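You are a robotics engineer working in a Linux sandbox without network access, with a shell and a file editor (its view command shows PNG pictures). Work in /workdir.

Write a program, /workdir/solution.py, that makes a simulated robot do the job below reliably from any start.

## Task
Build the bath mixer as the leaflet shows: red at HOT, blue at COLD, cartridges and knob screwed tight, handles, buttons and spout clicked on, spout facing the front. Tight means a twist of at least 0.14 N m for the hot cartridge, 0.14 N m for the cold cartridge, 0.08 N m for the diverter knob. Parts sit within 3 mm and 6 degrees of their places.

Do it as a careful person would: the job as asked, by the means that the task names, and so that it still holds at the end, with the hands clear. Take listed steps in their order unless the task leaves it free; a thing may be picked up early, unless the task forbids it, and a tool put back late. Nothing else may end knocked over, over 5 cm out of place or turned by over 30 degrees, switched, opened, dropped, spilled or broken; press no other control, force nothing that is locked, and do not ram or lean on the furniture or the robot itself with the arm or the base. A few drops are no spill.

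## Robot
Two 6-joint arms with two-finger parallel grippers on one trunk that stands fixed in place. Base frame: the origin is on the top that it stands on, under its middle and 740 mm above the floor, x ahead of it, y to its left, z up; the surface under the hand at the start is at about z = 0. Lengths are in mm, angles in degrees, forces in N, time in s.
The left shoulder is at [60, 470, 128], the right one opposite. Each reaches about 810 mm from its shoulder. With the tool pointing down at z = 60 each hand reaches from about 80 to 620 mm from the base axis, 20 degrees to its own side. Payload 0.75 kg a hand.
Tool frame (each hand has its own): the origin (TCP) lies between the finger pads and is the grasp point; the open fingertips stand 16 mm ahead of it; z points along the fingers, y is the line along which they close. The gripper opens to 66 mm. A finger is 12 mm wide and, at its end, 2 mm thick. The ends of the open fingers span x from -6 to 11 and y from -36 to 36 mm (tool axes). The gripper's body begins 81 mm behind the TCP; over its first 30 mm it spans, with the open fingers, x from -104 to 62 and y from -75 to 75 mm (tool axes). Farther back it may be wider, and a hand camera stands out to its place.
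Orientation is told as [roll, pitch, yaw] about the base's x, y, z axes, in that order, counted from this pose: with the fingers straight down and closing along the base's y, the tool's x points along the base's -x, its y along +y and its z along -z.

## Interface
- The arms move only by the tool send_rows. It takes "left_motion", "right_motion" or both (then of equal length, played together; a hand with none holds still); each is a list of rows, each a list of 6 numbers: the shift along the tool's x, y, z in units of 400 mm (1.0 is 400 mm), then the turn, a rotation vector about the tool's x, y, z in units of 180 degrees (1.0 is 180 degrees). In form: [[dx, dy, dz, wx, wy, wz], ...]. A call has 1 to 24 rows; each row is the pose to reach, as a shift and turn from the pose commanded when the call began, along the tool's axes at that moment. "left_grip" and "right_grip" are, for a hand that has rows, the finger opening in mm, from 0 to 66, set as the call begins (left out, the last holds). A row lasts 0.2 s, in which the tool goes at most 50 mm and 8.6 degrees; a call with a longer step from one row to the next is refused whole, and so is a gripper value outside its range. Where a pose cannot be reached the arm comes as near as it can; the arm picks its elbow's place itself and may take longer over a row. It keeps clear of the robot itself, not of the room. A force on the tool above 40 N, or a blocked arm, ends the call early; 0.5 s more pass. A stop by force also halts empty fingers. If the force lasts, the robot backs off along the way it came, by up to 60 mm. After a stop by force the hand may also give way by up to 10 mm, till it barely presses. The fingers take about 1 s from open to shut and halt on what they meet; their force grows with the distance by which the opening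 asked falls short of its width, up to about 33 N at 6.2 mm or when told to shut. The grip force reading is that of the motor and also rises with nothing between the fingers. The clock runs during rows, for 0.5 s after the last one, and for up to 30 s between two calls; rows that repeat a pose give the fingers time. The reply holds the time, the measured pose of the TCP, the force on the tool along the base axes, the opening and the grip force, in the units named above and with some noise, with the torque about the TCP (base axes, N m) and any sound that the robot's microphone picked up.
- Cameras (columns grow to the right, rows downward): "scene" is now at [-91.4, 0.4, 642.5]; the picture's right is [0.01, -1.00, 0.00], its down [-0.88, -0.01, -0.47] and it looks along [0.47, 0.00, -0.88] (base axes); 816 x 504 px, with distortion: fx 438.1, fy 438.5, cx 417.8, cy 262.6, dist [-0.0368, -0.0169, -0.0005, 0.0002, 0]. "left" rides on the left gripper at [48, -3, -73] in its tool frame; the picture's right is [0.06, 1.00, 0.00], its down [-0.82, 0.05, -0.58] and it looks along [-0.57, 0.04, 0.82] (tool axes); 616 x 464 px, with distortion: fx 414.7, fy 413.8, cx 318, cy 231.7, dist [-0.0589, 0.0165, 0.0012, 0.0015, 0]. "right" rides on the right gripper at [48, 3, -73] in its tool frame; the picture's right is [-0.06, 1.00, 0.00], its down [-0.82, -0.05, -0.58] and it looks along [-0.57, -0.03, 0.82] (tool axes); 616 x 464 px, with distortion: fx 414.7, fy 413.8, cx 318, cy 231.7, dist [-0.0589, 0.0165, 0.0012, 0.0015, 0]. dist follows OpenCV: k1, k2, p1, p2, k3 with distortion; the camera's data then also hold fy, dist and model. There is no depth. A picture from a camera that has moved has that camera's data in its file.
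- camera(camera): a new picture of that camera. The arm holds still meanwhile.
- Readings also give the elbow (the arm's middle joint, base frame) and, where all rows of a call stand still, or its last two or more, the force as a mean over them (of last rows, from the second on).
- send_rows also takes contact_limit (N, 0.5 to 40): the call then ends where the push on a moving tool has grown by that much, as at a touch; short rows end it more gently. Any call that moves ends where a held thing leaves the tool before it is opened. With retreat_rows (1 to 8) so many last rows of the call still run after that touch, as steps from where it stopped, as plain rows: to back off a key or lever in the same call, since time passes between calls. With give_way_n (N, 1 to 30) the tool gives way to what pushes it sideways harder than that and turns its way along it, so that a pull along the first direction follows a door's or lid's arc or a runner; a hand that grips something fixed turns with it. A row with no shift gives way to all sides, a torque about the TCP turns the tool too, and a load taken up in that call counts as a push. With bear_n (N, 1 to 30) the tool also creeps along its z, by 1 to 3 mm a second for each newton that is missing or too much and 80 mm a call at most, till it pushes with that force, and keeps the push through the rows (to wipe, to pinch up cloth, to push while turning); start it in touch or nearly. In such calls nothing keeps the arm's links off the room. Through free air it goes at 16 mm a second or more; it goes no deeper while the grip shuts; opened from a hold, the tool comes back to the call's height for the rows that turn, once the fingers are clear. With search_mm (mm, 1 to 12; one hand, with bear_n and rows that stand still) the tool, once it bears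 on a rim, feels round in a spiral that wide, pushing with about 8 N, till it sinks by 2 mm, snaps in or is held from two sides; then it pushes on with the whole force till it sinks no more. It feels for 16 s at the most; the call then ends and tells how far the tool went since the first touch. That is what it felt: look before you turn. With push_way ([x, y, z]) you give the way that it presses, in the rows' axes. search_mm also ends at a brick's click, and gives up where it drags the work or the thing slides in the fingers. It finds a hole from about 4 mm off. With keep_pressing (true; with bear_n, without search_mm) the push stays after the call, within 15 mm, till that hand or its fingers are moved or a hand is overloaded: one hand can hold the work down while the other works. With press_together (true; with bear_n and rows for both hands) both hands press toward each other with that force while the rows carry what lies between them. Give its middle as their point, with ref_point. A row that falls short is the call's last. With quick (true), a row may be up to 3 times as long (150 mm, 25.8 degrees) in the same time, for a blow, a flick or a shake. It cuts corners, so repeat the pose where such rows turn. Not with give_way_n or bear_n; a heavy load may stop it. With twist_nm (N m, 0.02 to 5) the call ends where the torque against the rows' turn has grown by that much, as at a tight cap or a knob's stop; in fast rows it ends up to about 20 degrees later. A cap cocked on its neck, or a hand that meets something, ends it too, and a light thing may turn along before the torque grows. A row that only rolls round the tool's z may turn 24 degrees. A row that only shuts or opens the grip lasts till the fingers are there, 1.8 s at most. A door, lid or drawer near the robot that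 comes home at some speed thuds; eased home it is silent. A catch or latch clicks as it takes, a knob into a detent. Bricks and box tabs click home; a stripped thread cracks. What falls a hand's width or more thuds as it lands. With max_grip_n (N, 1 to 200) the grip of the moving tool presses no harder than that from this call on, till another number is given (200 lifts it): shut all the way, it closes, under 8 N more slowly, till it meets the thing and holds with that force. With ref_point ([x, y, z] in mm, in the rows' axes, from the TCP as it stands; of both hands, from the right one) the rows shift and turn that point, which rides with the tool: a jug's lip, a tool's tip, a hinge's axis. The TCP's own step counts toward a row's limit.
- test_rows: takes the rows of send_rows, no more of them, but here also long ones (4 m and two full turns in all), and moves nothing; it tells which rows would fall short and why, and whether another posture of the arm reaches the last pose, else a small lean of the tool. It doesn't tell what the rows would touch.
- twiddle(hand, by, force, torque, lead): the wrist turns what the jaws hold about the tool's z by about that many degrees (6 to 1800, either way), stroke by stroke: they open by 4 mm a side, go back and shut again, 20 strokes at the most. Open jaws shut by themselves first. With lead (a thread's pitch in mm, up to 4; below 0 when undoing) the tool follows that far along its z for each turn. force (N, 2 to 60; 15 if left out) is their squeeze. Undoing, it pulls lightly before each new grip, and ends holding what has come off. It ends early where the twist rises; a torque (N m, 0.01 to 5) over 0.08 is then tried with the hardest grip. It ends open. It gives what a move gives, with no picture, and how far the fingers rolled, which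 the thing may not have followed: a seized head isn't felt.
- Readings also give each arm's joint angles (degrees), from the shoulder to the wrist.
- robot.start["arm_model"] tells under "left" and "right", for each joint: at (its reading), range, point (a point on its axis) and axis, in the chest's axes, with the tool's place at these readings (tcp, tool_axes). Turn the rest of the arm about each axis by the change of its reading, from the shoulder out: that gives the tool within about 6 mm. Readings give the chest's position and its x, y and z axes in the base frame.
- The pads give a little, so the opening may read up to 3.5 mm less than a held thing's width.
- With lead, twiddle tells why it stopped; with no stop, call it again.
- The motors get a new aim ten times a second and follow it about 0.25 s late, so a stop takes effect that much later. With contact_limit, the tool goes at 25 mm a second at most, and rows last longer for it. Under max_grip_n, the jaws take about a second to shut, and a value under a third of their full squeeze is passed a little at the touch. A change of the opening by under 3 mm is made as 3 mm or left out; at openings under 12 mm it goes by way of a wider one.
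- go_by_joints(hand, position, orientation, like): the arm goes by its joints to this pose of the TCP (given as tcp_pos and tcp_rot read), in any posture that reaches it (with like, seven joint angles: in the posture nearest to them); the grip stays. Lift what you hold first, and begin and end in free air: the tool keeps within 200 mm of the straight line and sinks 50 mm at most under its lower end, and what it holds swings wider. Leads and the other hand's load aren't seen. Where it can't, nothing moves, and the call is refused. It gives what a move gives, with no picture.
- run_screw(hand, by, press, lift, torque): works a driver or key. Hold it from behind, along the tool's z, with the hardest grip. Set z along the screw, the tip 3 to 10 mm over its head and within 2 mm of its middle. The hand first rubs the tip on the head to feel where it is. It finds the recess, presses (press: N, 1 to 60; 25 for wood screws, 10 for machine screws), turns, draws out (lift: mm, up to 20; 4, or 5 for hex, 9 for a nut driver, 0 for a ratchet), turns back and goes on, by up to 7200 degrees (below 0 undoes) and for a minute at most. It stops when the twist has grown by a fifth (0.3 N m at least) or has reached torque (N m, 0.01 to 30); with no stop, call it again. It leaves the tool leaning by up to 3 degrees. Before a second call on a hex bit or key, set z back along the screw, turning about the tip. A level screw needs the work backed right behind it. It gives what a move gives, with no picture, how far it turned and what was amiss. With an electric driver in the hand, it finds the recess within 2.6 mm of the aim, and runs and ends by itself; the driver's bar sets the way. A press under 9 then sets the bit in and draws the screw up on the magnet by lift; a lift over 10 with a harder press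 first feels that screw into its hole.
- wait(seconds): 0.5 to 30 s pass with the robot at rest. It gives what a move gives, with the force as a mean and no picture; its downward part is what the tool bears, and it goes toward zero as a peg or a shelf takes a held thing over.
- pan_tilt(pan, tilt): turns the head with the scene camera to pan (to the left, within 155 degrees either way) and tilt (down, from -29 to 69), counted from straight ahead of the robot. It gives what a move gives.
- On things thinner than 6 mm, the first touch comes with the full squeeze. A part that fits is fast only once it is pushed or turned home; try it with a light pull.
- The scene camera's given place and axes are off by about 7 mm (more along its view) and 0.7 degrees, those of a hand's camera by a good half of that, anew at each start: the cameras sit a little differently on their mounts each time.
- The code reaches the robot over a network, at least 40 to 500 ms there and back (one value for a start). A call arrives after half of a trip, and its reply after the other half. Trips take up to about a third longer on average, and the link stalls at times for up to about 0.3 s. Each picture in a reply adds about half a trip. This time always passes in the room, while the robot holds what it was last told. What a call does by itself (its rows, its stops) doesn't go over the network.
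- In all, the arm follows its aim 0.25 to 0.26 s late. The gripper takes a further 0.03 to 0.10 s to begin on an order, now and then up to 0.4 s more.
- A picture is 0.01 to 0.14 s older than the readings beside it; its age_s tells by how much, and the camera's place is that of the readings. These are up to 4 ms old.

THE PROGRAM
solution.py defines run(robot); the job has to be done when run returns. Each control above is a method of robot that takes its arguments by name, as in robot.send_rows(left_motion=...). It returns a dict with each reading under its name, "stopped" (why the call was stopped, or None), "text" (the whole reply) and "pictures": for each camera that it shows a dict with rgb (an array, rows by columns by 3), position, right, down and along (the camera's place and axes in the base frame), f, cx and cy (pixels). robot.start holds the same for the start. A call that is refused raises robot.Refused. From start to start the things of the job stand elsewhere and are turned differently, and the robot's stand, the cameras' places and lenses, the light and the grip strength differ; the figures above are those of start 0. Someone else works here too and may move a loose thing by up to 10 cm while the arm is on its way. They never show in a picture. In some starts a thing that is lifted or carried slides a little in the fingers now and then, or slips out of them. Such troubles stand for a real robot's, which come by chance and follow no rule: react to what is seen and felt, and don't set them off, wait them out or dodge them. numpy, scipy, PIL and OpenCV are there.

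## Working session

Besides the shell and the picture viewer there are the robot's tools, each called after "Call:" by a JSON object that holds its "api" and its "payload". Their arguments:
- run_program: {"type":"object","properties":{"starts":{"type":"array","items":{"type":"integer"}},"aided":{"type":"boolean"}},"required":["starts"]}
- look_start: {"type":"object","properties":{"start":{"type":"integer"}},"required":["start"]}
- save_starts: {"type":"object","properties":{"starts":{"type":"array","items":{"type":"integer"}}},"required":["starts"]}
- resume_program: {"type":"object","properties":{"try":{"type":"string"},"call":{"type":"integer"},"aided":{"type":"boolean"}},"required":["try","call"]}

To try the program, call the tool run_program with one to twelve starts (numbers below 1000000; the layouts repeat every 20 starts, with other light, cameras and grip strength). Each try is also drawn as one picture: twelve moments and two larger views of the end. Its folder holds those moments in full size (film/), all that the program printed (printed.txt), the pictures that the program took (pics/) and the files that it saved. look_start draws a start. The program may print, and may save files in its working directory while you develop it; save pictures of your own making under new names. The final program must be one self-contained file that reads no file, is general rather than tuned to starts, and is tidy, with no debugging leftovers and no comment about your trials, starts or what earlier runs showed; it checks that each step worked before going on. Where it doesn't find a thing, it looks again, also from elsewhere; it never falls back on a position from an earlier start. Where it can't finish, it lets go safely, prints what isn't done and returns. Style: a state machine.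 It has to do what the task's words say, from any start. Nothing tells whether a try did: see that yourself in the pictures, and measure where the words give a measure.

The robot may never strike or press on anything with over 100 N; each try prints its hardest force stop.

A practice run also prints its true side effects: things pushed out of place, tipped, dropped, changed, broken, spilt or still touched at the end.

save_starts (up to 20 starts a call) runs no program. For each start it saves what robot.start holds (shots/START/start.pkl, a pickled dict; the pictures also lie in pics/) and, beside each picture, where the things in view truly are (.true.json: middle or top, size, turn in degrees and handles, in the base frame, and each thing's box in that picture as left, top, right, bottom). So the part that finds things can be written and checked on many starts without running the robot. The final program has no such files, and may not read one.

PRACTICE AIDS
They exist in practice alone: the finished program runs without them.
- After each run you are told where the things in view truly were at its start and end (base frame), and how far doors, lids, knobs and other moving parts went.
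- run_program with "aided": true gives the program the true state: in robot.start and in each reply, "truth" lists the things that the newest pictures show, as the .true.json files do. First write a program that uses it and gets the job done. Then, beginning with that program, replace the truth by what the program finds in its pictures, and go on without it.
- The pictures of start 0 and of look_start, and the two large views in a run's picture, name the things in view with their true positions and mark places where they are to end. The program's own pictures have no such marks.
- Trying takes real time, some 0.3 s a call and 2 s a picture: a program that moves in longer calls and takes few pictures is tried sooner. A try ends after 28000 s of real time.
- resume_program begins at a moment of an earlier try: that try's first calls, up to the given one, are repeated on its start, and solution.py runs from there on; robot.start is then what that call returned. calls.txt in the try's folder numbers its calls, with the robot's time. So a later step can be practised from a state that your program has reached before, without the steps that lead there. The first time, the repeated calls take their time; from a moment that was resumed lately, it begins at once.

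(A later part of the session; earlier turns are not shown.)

Call:
{"api": "run_program", "payload": {"starts": [5]}}

```text
start 5: the program ran to its end; ended at 65 s after 50 calls; force stops 0; side effects: none; picture: runs/011_start5/film.png
truly, at the start (base frame, mm): valve seat middle [216.0, 538.0, 6.0], turned -104.0 degrees; valve shroud middle [462.0, 153.0, 14.0], turned -114.0 degrees; valve seat middle [170.0, 149.0, 6.0], turned -88.0 degrees; valve shroud middle [107.0, 94.0, 14.0], turned -59.0 degrees; spout collar middle [313.0, -304.0, 6.0], turned 62.0 degrees; hot cartridge middle [371.0, 486.0, 35.0], turned -91.0 degrees; hot cross handle middle [288.0, 329.0, 14.0], turned -83.0 degrees; hot index button middle [368.0, 381.0, 20.0], turned -91.0 degrees; cold cartridge middle [369.0, 431.0, 35.0], turned -91.0 degrees; cold cross handle middle [76.0, 228.0, 14.0], turned -110.0 degrees; cold index button middle [367.0, 336.0, 20.0], turned -91.0 degrees; bath spout middle [448.0, -222.0, 13.0], turned 94.0 degrees; diverter knob middle [164.0, -221.0, 15.0], turned 95.0 degrees; cartridge block middle [369.0, 411.0, 9.0], turned -91.0 degrees; spout block middle [403.0, -172.0, 36.0], turned -69.0 degrees; bath mixer body middle [320.0, 50.0, 42.0], turned -90.0 degrees
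truly, at the end (base frame, mm): valve seat middle [216.0, 538.0, 6.0], turned -104.0 degrees; valve shroud middle [462.0, 153.0, 14.0], turned -114.0 degrees; valve seat middle [170.0, 149.0, 6.0], turned -88.0 degrees; valve shroud middle [107.0, 94.0, 14.0], turned -59.0 degrees; spout collar middle [313.0, -304.0, 6.0], turned 62.0 degrees; hot cartridge middle [371.0, 486.0, 35.0], turned -91.0 degrees; hot cross handle middle [288.0, 329.0, 14.0], turned -83.0 degrees; hot index button middle [368.0, 381.0, 20.0], turned -91.0 degrees; cold cartridge middle [369.0, 431.0, 35.0], turned -91.0 degrees; cold cross handle middle [76.0, 228.0, 14.0], turned -110.0 degrees; cold index button middle [367.0, 336.0, 20.0], turned -91.0 degrees; bath spout middle [448.0, -222.0, 13.0], turned 94.0 degrees; diverter knob middle [164.0, -221.0, 15.0], turned 95.0 degrees; cartridge block middle [369.0, 411.0, 9.0], turned -91.0 degrees; mixer leaflet middle [638.0, 106.0, 133.0], turned -99.0 degrees; bath mixer body middle [320.0, 50.0, 42.0], turned -90.0 degrees
.2 -2.6] [ 0.   0.   0.4  0.  -0.4 -0.4] [-4.2, 2.0, 0.2]
j5 1 [-0.9 -0.2 -2.6] [ 0.   0.   0.4  0.  -0.4 -0.4] [-4.7, 2.9, 1.2]
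j5 1 [-0.9 -0.2 -2.6] [ 0.   0.   0.4  0.  -0.4 -0.9] [-4.3, 1.7, 0.8]
j5 -1 [-0.9 -0.2 -2.6] [ 0.   0.   0.4  0.  -0.4 -0.9] [-3.8, 2.6, 0.7]
j5 -1 [-0.9 -0.2 -2.6] [ 0.   0.   0.4  0.  -0.4 -0.9] [-3.7, 1.8, 1.1]
j5 -1 [-0.9 -0.2 -2.6] [ 0.   0.   0.4  0.  -0.4 -0.6] [-4.0, 2.7, 1.3]
j5 -1 [-0.9 -0.2 -2.6] [ 0.   0.   0.4  0.  -0.4 -0.6] [-4.3, 2.0, 1.6]
j5 -1 [-0.9 -0.2 -2.6] [ 0.   0.   0.4  0.  -0.4 -0.6] [-3.5, 1.7, 1.0]
j5 -1 [-0.9 -0.2 -2.6] [ 0.   0.   0.4  0.  -0.4 -0.3] [-4.1, 2.2, 0.5]
j0 1 [-0.9 -0.2 -2.6] [ 0.   0.   0.4  0.  -0.4 -0.3] [-0.9, -0.1, 3.5]
j0 1 [ 0.   1.3 -2.8] [-0.2  0.   0.4  0.  -0.4 -0.3] [-1.0, -0.4, 1.6]
j0 1 [ 0.2  1.7 -2.7] [-0.3  0.   0.4  0.  -0.4 -0.3] [-4.0, 1.7, 1.3]
j0 1 [ 1.   3.1 -2.7] [-0.5  0.   0.4  0.  -0.4 -0.2] [-0.1, 0.3, 1.6]
j0 1 [ 1.4  3.9 -2.7] [-0.6  0.   0.4  0.  -0.4 -0.2] [-5.0, 1.8, 1.3]
j0 1 [ 1.5  4.7 -2.7] [-0.7  0.   0.4  0.  -0.4 -0.1] [-5.0, 2.3, -0.2]
j0 1 [ 2.1  5.5 -2.7] [-0.8  0.   0.4  0.  -0.4 -0.1] [-5.3, 1.2, 1.2]
j0 -1 [ 2.1  5.5 -2.7] [-0.8  0.   0.4  0.  -0.4 -0.1] [-3.9, 2.9, 1.9]
j0 -1 [ 2.1  5.5 -2.7] [-0.8  0.   0.4  0.  -0.4 -0.1] [-0.8, 0.1, 3.0]
j0 -1 [ 2.1  5.5 -2.7] [-0.8  0.   0.4  0.  -0.4 -0.1] [-1.3, -0.5, 3.1]
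j0 -1 [ 1.8  5.  -2.7] [-0.8  0.   0.4  0.  -0.4 -0.2] [-3.8, 2.2, 2.0]
j0 -1 [ 1.6  4.3 -2.5] [-0.7  0.   0.4  0.  -0.4 -0.2] [-3.8, 2.5, 0.8]
j0 -1 [ 1.   3.2 -2.6] [-0.5  0.   0.4  0.  -0.4 -0.1] [-3.8, 2.9, 0.4]
j4 1 [ 0.6  2.7 -2.7] [-0.4  0.   0.4  0.  -0.4  0. ] [2.5, -0.7, 3.5]
j4 1 [-0.4  2.4 -3.6] [-0.4  0.1  0.5  0.2 -0.2 -0.4] [-6.9, 2.9, -1.6]
j4 1 [-0.4  2.4 -3.6] [-0.4  0.1  0.4  0.2 -0.2 -0.4] [1.5, -0.6, 3.0]
j4 1 [-1.   3.  -3.5] [-0.4  0.1  0.5  0.   0.  -0.2] [-5.4, 3.6, -1.4]
j4 1 [-1.3  2.7 -3.5] [-0.3  0.1  0.5  0.   0.1 -0.2] [-3.0, 2.3, 0.2]
j4 1 [-2.8  2.5 -3.5] [-0.3  0.1  0.4  0.2  0.3 -0.2] [-5.3, 3.0, 0.1]
j4 1 [-2.8  2.4 -3.5] [-0.3  0.1  0.4  0.2  0.4 -0.2] [-3.7, 1.6, -0.3]
j4 -1 [-2.8  2.4 -3.5] [-0.3  0.1  0.4  0.2  0.4 -0.2] [-3.9, 2.2, -0.3]
j4 -1 [-2.9  2.4 -4.4] [-0.3  0.2  0.4  0.2  0.4 -0.2] [-9.9, 5.4, -3.4]
j4 -1 [-2.9  2.4 -4.4] [-0.3  0.2  0.4  0.2  0.4 -0.2] [-9.6, 5.2, -2.4]
j4 -1 [-2.7  2.5 -4.4] [-0.2  0.2  0.4  0.1  0.4  0. ] [-5.6, 3.4, 0.4]
j4 -1 [-1.2  1.8 -4.5] [-0.3  0.2  0.4  0.1  0.   0. ] [-1.2, 1.7, 1.2]
j4 -1 [-1.2  1.8 -4.5] [-0.3  0.2  0.4  0.1  0.   0. ] [-4.0, 1.6, 0.3]
```

```bash
cd /workdir; head -22 $(ls -d runs/* | tail -1)/printed.txt
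```

```text
arr [-0.7 -0.3 -0.5] [0. 0. 0. 0. 0. 0.] [-0.5, -0.7, 4.2]
wait [-0.7 -0.3 -1. ] [ 0.   0.   0.1  0.  -0.1  0. ] [0.6, -0.8, 3.3]
wait [-0.7 -0.3 -1. ] [ 0.   0.   0.1  0.  -0.1  0. ] [0.1, -0.4, 3.9]
wait [-0.7 -0.3 -1. ] [ 0.   0.   0.1  0.  -0.1  0. ] [0.0, -0.8, 4.7]
zero [-0.7 -0.3 -1. ] [ 0.   0.   0.1  0.  -0.1  0. ] [0.2, -0.7, 4.1]
zero [-0.7 -0.3 -1. ] [ 0.   0.   0.1  0.  -0.1  0. ] [0.7, -0.6, 3.5]
zero [-0.7 -0.3 -1. ] [ 0.   0.   0.1  0.  -0.1  0. ] [1.2, 0.0, 4.5]
zero [-0.7 -0.3 -1. ] [ 0.   0.   0.1  0.  -0.1  0. ] [0.5, -0.4, 3.3]
grip [-0.9 -0.2 -2.6] [ 0.   0.   0.4  0.  -0.4  0. ] [-1.6, 0.7, 2.4]
grip [-0.9 -0.2 -2.6] [ 0.   0.   0.4  0.  -0.4  0. ] [-0.3, -0.5, 2.0]
j5 1 [-0.9 -0.2 -2.6] [ 0.   0.   0.4  0.  -0.4  0. ] [-0.6, 0.1, 2.6]
j5 1 [-0.9 -0.2 -2.6] [ 0.   0.   0.4  0.  -0.4  0. ] [-0.6, 0.3, 2.4]
j5 1 [-0.9 -0.2 -2.6] [ 0.   0.   0.4  0.  -0.4 -0.3] [-4.8, 2.3, 1.6]
j5 1 [-0.9 -0.2 -2.6] [ 0.   0.   0.4  0.  -0.4 -0.4] [-4.9, 1.3, 1.6]
j5 1 [-0.9 -0.2 -2.6] [ 0.   0.   0.4  0.  -0.4 -0.4] [-4.2, 2.0, 0.2]
j5 1 [-0.9 -0.2 -2.6] [ 0.   0.   0.4  0.  -0.4 -0.4] [-4.7, 2.9, 1.2]
j5 1 [-0.9 -0.2 -2.6] [ 0.   0.   0.4  0.  -0.4 -0.9] [-4.3, 1.7, 0.8]
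j5 -1 [-0.9 -0.2 -2.6] [ 0.   0.   0.4  0.  -0.4 -0.9] [-3.8, 2.6, 0.7]
j5 -1 [-0.9 -0.2 -2.6] [ 0.   0.   0.4  0.  -0.4 -0.9] [-3.7, 1.8, 1.1]
j5 -1 [-0.9 -0.2 -2.6] [ 0.   0.   0.4  0.  -0.4 -0.6] [-4.0, 2.7, 1.3]
j5 -1 [-0.9 -0.2 -2.6] [ 0.   0.   0.4  0.  -0.4 -0.6] [-4.3, 2.0, 1.6]
j5 -1 [-0.9 -0.2 -2.6] [ 0.   0.   0.4  0.  -0.4 -0.6] [-3.5, 1.7, 1.0]
```

```bash
cd /workdir; ls; ls dev dev/src runs; wc -l dev/src/*.py dev/*.py
```

```text
dev
pics
runs
shots
solution.py
start0
dev:
__pycache__
a1.py
a2.py
base.py
body.py
body2.py
body3.py
bodyfit.py
build.py
cal.pkl
dv.py
e1.py
e2.py
e3.py
e4.py
fing.py
fing2.py
harness.py
harness2.py
lib.py
mont.py
rows.pkl
sel.py
shapes0.py
src
t1.py
t10.py
t2.py
t3.py
t4.py
t5.py
t6.py
t7.py
t8.py
t9.py
v005.pkl
vis0.py

dev/src:
00_head.py
10_geometry.py
20_vision.py
30_body.py
35_parts.py
40_arm.py

runs:
002_start1
003_start3
004_start3
005_start3
006_start0
006_start6
007_start11
007_start12
007_start5
008_start11
008_start12
008_start5
009_start5
010_start5
011_start5
    13 dev/src/00_head.py
   192 dev/src/10_geometry.py
   227 dev/src/20_vision.py
    63 dev/src/30_body.py
    75 dev/src/35_parts.py
   210 dev/src/40_arm.py
     9 dev/a1.py
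    24 dev/a2.py
    79 dev/base.py
    54 dev/body.py
     8 dev/body2.py
    24 dev/body3.py
    11 dev/bodyfit.py
     7 dev/build.py
    47 dev/dv.py
    29 dev/e1.py
    65 dev/e2.py
    25 dev/e3.py
    13 dev/e4.py
    30 dev/fing.py
    51 dev/fing2.py
    23 dev/harness.py
    57 dev/harness2.py
   790 dev/lib.py
    20 dev/mont.py
     5 dev/sel.py
    70 dev/shapes0.py
    12 dev/t1.py
    19 dev/t10.py
    11 dev/t2.py
    11 dev/t3.py
    13 dev/t4.py
    13 dev/t5.py
    15 dev/t6.py
    12 dev/t7.py
    22 dev/t8.py
    17 dev/t9.py
   144 dev/vis0.py
  2510 total
```

```bash
cd /workdir/dev; cat src/00_head.py src/10_geometry.py src/20_vision.py
```

```text
"""Builds the bath mixer of the leaflet with two soft arms and three cameras.

Lengths are in mm and angles in degrees. Things are found by fitting their outlines to the edges
in a picture. The mixer body is the gauge for everything else: it corrects the head camera and
calibrates both arms. The job itself is the state machine in class Job, at the end.
"""
from dataclasses import dataclass, field
from enum import Enum, auto
from functools import lru_cache

import cv2
import numpy as np
from scipy.optimize import least_squares
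# ---------------------------------------------------------------- geometry

X, Y, Z = np.eye(3)
DOWN = np.diag([-1.0, 1.0, -1.0])


def norm(v):
    return float(np.linalg.norm(v))


def unit(v):
    return np.asarray(v, float) / (norm(v) + 1e-12)


def wrap(angle, period=360.0):
    return (angle + period / 2) % period - period / 2


def heading(v):
    return float(np.degrees(np.arctan2(v[1], v[0])))


def angle_between(a, b):
    return float(np.degrees(np.arccos(np.clip(unit(a) @ unit(b), -1, 1))))


def rotation(vector):
    """The matrix of a rotation vector."""
    return cv2.Rodrigues(np.radians(np.asarray(vector, float)))[0]


def rotation_vector(matrix):
    skew = np.array([matrix[2, 1] - matrix[1, 2], matrix[0, 2] - matrix[2, 0],
                     matrix[1, 0] - matrix[0, 1]]) / 2
    cosine = (np.trace(matrix) - 1) / 2
    if cosine < -0.99:
        return np.degrees(cv2.Rodrigues(matrix)[0].ravel())
    return unit(skew) * np.degrees(np.arctan2(norm(skew), cosine))


def turn_onto(a, b):
    """The smallest rotation that takes direction a to direction b."""
    return rotation(unit(np.cross(a, b)) * angle_between(a, b))


def orthonormal(matrix):
    u, _, vt = np.linalg.svd(np.asarray(matrix, float))
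    return u @ vt


class Pose:
    """A position p and axes R (columns)."""

    def __init__(self, p=(0, 0, 0), R=np.eye(3)):
        self.p = np.array(p, float)
        self.R = np.array(R, float)

    @staticmethod
    def upright(p, yaw=0.0):
        return Pose(p, rotation(yaw * Z))

    def __matmul__(self, other):
        return Pose(self.p + self.R @ other.p, self.R @ other.R)

    def __call__(self, points):
        return np.asarray(points, float) @ self.R.T + self.p

    def inv(self):
        return Pose(-self.R.T @ self.p, self.R.T)

    def shifted(self, by):
        return Pose(self.p + by, self.R)

    def turned(self, R, about):
        return Pose(about + R @ (self.p - about), R @ self.R)

    def toward(self, other, share):
        turn = rotation_vector(other.R @ self.R.T)
        return Pose(self.p + share * (other.p - self.p), rotation(share * turn) @ self.R)

    @property
    def yaw(self):
        return heading(self.R[:, 0])

    @property
    def tilt(self):
        return angle_between(self.R[:, 2], Z)


@dataclass
class Rod:
    """A solid cylinder from a to b."""
    a: np.ndarray
    b: np.ndarray
    r: float

    def __post_init__(self):
        self.a, self.b = np.array(self.a, float), np.array(self.b, float)
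        self.length = norm(self.b - self.a)
        self.axis = (self.b - self.a) / self.length

    @staticmethod
    def post(r, z0, z1, x=0.0, y=0.0):
        return Rod([x, y, z0], [x, y, z1], r)

    def at(self, pose):
        return Rod(pose(self.a), pose(self.b), self.r)

    def distance(self, points):
        along = (points - self.a) @ self.axis
        off = np.linalg.norm(points - self.a - along[:, None] * self.axis, axis=1) - self.r
        out = np.abs(along - self.length / 2) - self.length / 2
        return np.hypot(np.maximum(off, 0), np.maximum(out, 0)) + np.minimum(np.maximum(off, out), 0)

    def hides(self, points, eye):
        """Which of the points lie behind the rod, seen from the eye."""
        sight = eye - points
        sight /= np.linalg.norm(sight, axis=1)[:, None]
        height, climb = (points - self.a) @ self.axis, sight @ self.axis
        start = points - self.a - height[:, None] * self.axis
        across = sight - climb[:, None] * self.axis
        a, b = (across ** 2).sum(1) + 1e-12, (start * across).sum(1)
        root = np.sqrt(np.maximum(b * b - a * ((start ** 2).sum(1) - self.r ** 2), 0))
        climb = np.where(np.abs(climb) < 1e-9, 1e-9, climb)
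        ends = np.sort([-height / climb, (self.length - height) / climb], axis=0)
        enter = np.maximum(np.maximum((-b - root) / a, ends[0]), 0)
        return np.minimum((-b + root) / a, ends[1]) - enter > 1.5


@dataclass
class Box:
    """A solid box with its middle at pose."""
    pose: Pose
    half: tuple

    def at(self, pose):
        return Box(pose @ self.pose, self.half)

    def distance(self, points):
        out = np.abs((points - self.pose.p) @ self.pose.R) - self.half
        return np.linalg.norm(np.maximum(out, 0), axis=1) + np.minimum(out.max(1), 0)

    def hides(self, points, eye):
        start = (points - self.pose.p) @ self.pose.R
        sight = (eye - points) @ self.pose.R
        sight /= np.linalg.norm(sight, axis=1)[:, None]
        sight = np.where(np.abs(sight) < 1e-9, 1e-9, sight)
        ends = np.sort([(-start - self.half) / sight, (self.half - start) / sight], axis=0)
        return ends[1].min(1) - np.maximum(ends[0].max(1), 0) > 1.5


# A curve is an array with a point and its tangent in each row.

def circle(r, z, count=40, x=0.0, y=0.0):
    a = (np.arange(count) + 0.5) * 2 * np.pi / count
    return np.c_[x + r * np.cos(a), y + r * np.sin(a), z + 0 * a, -np.sin(a), np.cos(a), 0 * a]


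def line(a, b, count=10, trim=0.08):
    a, b = np.array(a, float), np.array(b, float)
    share = np.linspace(trim, 1 - trim, count)[:, None]
    return np.c_[a + share * (b - a), np.tile(unit(b - a), (count, 1))]


def polygon(points, count=8, trim=0.12):
    return np.vstack([line(a, b, count, trim) for a, b in zip(points, np.roll(points, -1, 0))])


def corners(count, r, z, turn=0.0):
    a = np.radians(turn + np.arange(count) * 360 / count)
    return np.c_[r * np.cos(a), r * np.sin(a), z + 0 * a]


def flanks(rod, eye, count=6, end_r=None):
    """The two lines that bound a rod (with end_r, a cone) for the eye."""
    to_eye = eye - rod.a
    to_eye = to_eye - rod.axis * (to_eye @ rod.axis)
    near = min(rod.r / (norm(to_eye) + 1e-9), 0.99)
    side = np.cross(rod.axis, unit(to_eye)) * np.sqrt(1 - near * near)
    spokes = [near * unit(to_eye) + sign * side for sign in (1, -1)]
    return np.vstack([line(rod.a + rod.r * s, rod.b + (end_r or rod.r) * s, count, 0.12) for s in spokes])


def placed(curve, pose):
    return np.c_[pose(curve[:, :3]), curve[:, 3:] @ pose.R.T]


def seen_past(curve, solids, eye):
    """The part of a curve that the solids do not hide."""
    for solid in solids:
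        curve = curve[~solid.hides(curve[:, :3], eye)]
    return curve
# ---------------------------------------------------------------- pictures and outline fitting

DIRECTIONS = 12


def ramp(values, low, high):
    return np.clip((values - low) / (high - low), 0, 1)


def table_colour(rgb):
    """The colour of the green table top in a picture that shows a fair part of it."""
    pixels = rgb.reshape(-1, 3)[::7] + 1.0
    pixels = pixels[pixels[:, 1] > 45]
    red, blue = np.log(pixels[:, [0, 2]] / pixels[:, 1:2]).T
    plain = (red < 0.15) & (np.abs(blue + 0.2) < 0.45)
    pixels, tint = pixels[plain], (red + blue)[plain]
    level = np.percentile(tint, 15)
    for _ in range(4):
        level = np.median(tint[np.abs(tint - level) < 0.07])
    return np.median(pixels[np.abs(tint - level) < 0.07], axis=0)


class View:
    """A picture with the pose of its camera (x right, y down, z along)."""

    def __init__(self, picture, table=None):
        self.rgb = np.asarray(picture["rgb"])
        self.height, self.width = self.rgb.shape[:2]
        self.smooth = cv2.GaussianBlur(self.rgb.astype(np.float32), (0, 0), 0.8)
        axes = np.array([picture["right"], picture["down"], picture["along"]], float).T
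        self.pose = Pose(picture["position"], orthonormal(axes))
        self.focal = np.array([picture["f"], picture.get("fy", picture["f"])], float)
        self.centre = np.array([picture["cx"], picture["cy"]], float) - 0.5
        self.dist = np.array(picture.get("dist", np.zeros(5)), float)
        self.clear = np.ones((self.height, self.width), bool)
        self.table = table_colour(self.smooth) if table is None else table
        self._energy = self._paints = None

    @property
    def eye(self):
        return self.pose.p

    def project(self, points):
        local = (np.asarray(points, float) - self.pose.p) @ self.pose.R
        depth = np.maximum(local[..., 2], 1.0)
        x, y = np.clip(local[..., 0] / depth, -1.6, 1.6), np.clip(local[..., 1] / depth, -1.6, 1.6)
        r2 = np.minimum(x * x + y * y, 2.0)
        k1, k2, p1, p2, k3 = self.dist
        radial = 1 + r2 * (k1 + r2 * (k2 + r2 * k3))
        bent = [x * radial + 2 * p1 * x * y + p2 * (r2 + 2 * x * x),
                y * radial + p1 * (r2 + 2 * y * y) + 2 * p2 * x * y]
        return np.stack(bent, -1) * self.focal + self.centre

    def rays(self, pixels):
        flat = (np.array(pixels, float).reshape(-1, 1, 2) - self.centre) / self.focal
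        flat = cv2.undistortPoints(flat, np.eye(3), self.dist).reshape(-1, 2)
        return np.c_[flat, np.ones(len(flat))] @ self.pose.R.T

    def on_level(self, pixels, z):
        """Where the rays of these pixels meet the level z."""
        rays = self.rays(pixels)
        return self.eye + rays * ((z - self.eye[2]) / np.minimum(rays[:, 2], -1e-3))[:, None]

    def scale(self, point):
        """Pixels to a mm at that point."""
        return self.focal[0] / max((point - self.eye) @ self.pose.R[:, 2], 20.0)

    def shows(self, pixels, margin=3):
        inside = ((pixels > margin) & (pixels < np.array([self.width, self.height]) - 1 - margin)).all(1)
        column, row = np.round(pixels[inside]).astype(int).T
        inside[inside] = self.clear[row, column]
        return inside

    def paints(self):
        """For each paint a map, from 0 to 1, of how well the pixels match it."""
        if self._paints is None:
            ratio = np.log((self.smooth + 8) / (self.table + 8)).astype(np.float32)
            light, red, blue = ratio[..., 1], ratio[..., 0] - ratio[..., 1], ratio[..., 2] - ratio[..., 1]
            lit = ramp(ratio.max(2), -1.5, -1.0)
            plain = ramp(np.hypot(red - 0.1, blue - 0.1), 0.16, 0.09)
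            self._paints = {
                "table": ramp(np.hypot(red, 0.7 * blue + 0.01), 0.1, 0.05) * lit,
                "black": ramp(ratio.max(2), -0.8, -1.3),
                "chrome": plain * ramp(red + blue, 0.04, 0.13) * ramp(light, -1.7, -1.2),
                "white": plain * ramp(red + blue, 0.04, 0.12) * ramp(light, -0.1, 0.2),
                "brass": ramp(blue, -0.35, -0.6) * ramp(red, 0.1, 0.2) * ramp(red, 0.85, 0.65) * lit,
                "wood": ramp(np.hypot(red - 0.32, 0.6 * (blue + 0.22)), 0.2, 0.12) * lit,
                "red": ramp(red + 0.35 * np.minimum(blue, 0), 0.35, 0.6) * lit,
                "blue": ramp(blue - red, 0.2, 0.45) * ramp(blue, 0.1, 0.25) * ramp(ratio[..., 2], -1.6, -1.1)}
        return self._paints

    def match(self, paint, points):
        """How well those of the points that are in view match a paint."""
        pixels = self.project(points).reshape(-1, 2)
        column, row = np.round(pixels[self.shows(pixels, 1)]).astype(int).T
        return self.paints()[paint][row, column]

    def patches(self, paint, least=4):
        """The middle pixels of the patches of a paint."""
        _, _, sizes, middles = cv2.connectedComponentsWithStats((self.paints()[paint] > 0.5).astype(np.uint8))
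        return middles[1:][sizes[1:, cv2.CC_STAT_AREA] >= least]

    def trace(self, curve):
        """The pixels of a curve and its normals there."""
        pixels = self.project(curve[:, :3])
        along = self.project(curve[:, :3] + 0.1 * curve[:, 3:]) - pixels
        along /= np.linalg.norm(along, axis=1)[:, None] + 1e-12
        return pixels, np.c_[along[:, 1], -along[:, 0]]

    def energy(self):
        """For each direction a map, from 0 to 1, of how clearly an edge runs across it."""
        if self._energy is None:
            gx, gy = cv2.Sobel(self.smooth, -1, 1, 0) / 8, cv2.Sobel(self.smooth, -1, 0, 1) / 8
            xx, xy, yy = [cv2.transform(m, np.ones((1, 3)) / 3) for m in (gx * gx, gx * gy, gy * gy)]
            maps = []
            for a in np.arange(DIRECTIONS) * np.pi / DIRECTIONS:
                c, s = float(np.cos(a)), float(np.sin(a))
                across = np.maximum(xx * c * c + 2 * xy * c * s + yy * s * s, 0)
                edge = np.maximum(np.sqrt(across) - 2 * np.sqrt(np.maximum(xx + yy - across, 0)) - 0.5, 0)
                maps.append(edge / (edge + 3) * self.clear)
            self._energy = maps
        return self._energy

    def nearest_edges(self, pixels, normals, reach):
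        """The offset along each normal to the likeliest edge within reach, and its strength."""
        steps = np.arange(-reach - 1, reach + 1.01, 0.5)
        along = np.c_[-normals[:, 1], normals[:, 0]]
        profile = 0
        for aside in (-1, 0, 1):
            at = (pixels + aside * along)[:, None] + steps[None, :, None] * normals[:, None]
            profile = profile + cv2.remap(self.smooth, at.astype(np.float32), None, cv2.INTER_CUBIC,
                                          borderMode=cv2.BORDER_REPLICATE) / 3
        slope = np.sqrt(((profile[:, 2:] - profile[:, :-2]) ** 2).mean(2))
        before, here, after = slope[:, :-2], slope[:, 1:-1], slope[:, 2:]
        steps = steps[2:-2]
        peaks = here * ((here >= before) & (here > after))
        merit = peaks / (peaks + 4) * np.exp(-0.5 * (steps / (0.7 * reach)) ** 2)
        best = np.arange(len(pixels)), merit.argmax(1)
        bend = np.minimum(before[best] - 2 * here[best] + after[best], -1e-6)
        return steps[best[1]] + np.clip(0.25 * (before[best] - after[best]) / bend, -0.5, 0.5), peaks[best]


@dataclass
class Fit:
    """A fitted pose, the share of the outline that lies on edges, and how firm the fit is."""
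    pose: Pose
    support: float = 0.0
    count: int = 0
    information: np.ndarray = None


def direction_bins(normals):
    return np.round(np.arctan2(normals[:, 1], normals[:, 0]) * DIRECTIONS / np.pi).astype(int) % DIRECTIONS


def outline_at(view, outline, pose, screens=()):
    return seen_past(placed(outline(pose.inv()(view.eye)), pose), screens, view.eye)


def search(view, outline, guesses, reach, screens=(), blur=1.5, keep=1):
    """Slides each guessed pose up to reach pixels over the picture; gives the best poses."""
    reach = int(reach)
    size, pad = 2 * reach + 1, 2 * reach
    maps = [np.pad(cv2.GaussianBlur(m, (0, 0), blur), pad) for m in view.energy()]
    offsets = np.arange(-reach, reach + 1) / (reach + 1e-9)
    favour = 1 - 0.08 * (offsets[:, None] ** 2 + offsets[None] ** 2)
    found = []
    for guess in guesses:
        curve = outline_at(view, outline, guess, screens)
        pixels, normals = view.trace(curve)
        near = ((pixels > -reach) & (pixels < np.array([view.width, view.height]) - 1 + reach)).all(1)
        if near.sum() < 8:
            continue
        score = np.zeros((size, size), np.float32)
        for (u, v), k in zip(np.round(pixels[near]).astype(int) + reach, direction_bins(normals[near])):
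            score += maps[k][v:v + size, u:u + size]
        score *= favour / len(curve)
        middle = curve[near, :3].mean(0)
        depth = (middle - view.eye) @ view.pose.R[:, 2]
        for _ in range(keep):
            v, u = np.unravel_index(score.argmax(), score.shape)
            there = view.eye + view.rays(view.project(middle) + [u - reach, v - reach])[0] * depth
            found.append((float(score[v, u]), guess.shifted(there - middle)))
            score[max(v - 8, 0):v + 9, max(u - 8, 0):u + 9] = 0
    return [pose for _, pose in sorted(found, key=lambda item: -item[0])[:keep]]


def refine(view, outline, pose, shift, turn, screens=(), reaches=(5, 3, 2), prior=None, pivot=None):
    """Pulls an outline onto the nearest edges.

    shift and turn tell how far the pose may be off the prior, along and about the axes of the
    view's frame; it turns about the pivot.
    """
    prior = prior or pose
    anchor = np.zeros(3) if pivot is None else prior.inv()(pivot)
    stiffness = 1 / np.r_[np.broadcast_to(shift, 3), np.broadcast_to(turn, 3)].clip(1e-3) ** 2
    fit = Fit(pose)
    for reach in reaches:
        curve = outline_at(view, outline, pose, screens)
        pixels, normals = view.trace(curve)
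        shown = view.shows(pixels)
        if shown.sum() < 8:
            return Fit(pose)
        points, pixels, normals = pose.inv()(curve[shown, :3]), pixels[shown], normals[shown]
        offsets, strength = view.nearest_edges(pixels, normals, reach)
        edges = pixels + offsets[:, None] * normals
        for _ in range(3):
            world, centre = pose(points), pose(anchor)
            now = view.project(world)
            miss = ((now - edges) * normals).sum(1)
            slope = np.stack([((view.project(world + 0.01 * axis) - now) * normals).sum(1) / 0.01
                              for axis in (X, Y, Z)], 1)
            jacobian = np.c_[slope, np.radians(np.cross(world - centre, slope))]
            weight = (strength > 2) * strength / (strength + 3) / (1 + (miss / (reach / 4)) ** 2)
            information = jacobian.T @ (jacobian * weight[:, None])
            drift = np.r_[centre - prior(anchor), rotation_vector(pose.R @ prior.R.T)]
            step = -np.linalg.solve(information + np.diag(stiffness),
                                    jacobian.T @ (miss * weight) + stiffness * drift)
            pose = pose.turned(rotation(step[3:]), centre).shifted(step[:3])
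        column, row = np.round(edges).astype(int).clip(0, [view.width - 1, view.height - 1]).T
        clarity = np.array([view.energy()[k][v, u] for k, v, u in zip(direction_bins(normals), row, column)])
        fit = Fit(pose, float(np.mean((np.abs(miss) < 1.0) & (clarity > 0.25))), len(miss), information)
    return fit


def nearer_and_farther(view, poses, depths):
    return [pose.shifted(unit(pose.p - view.eye) * depth) for pose in poses for depth in depths]
```

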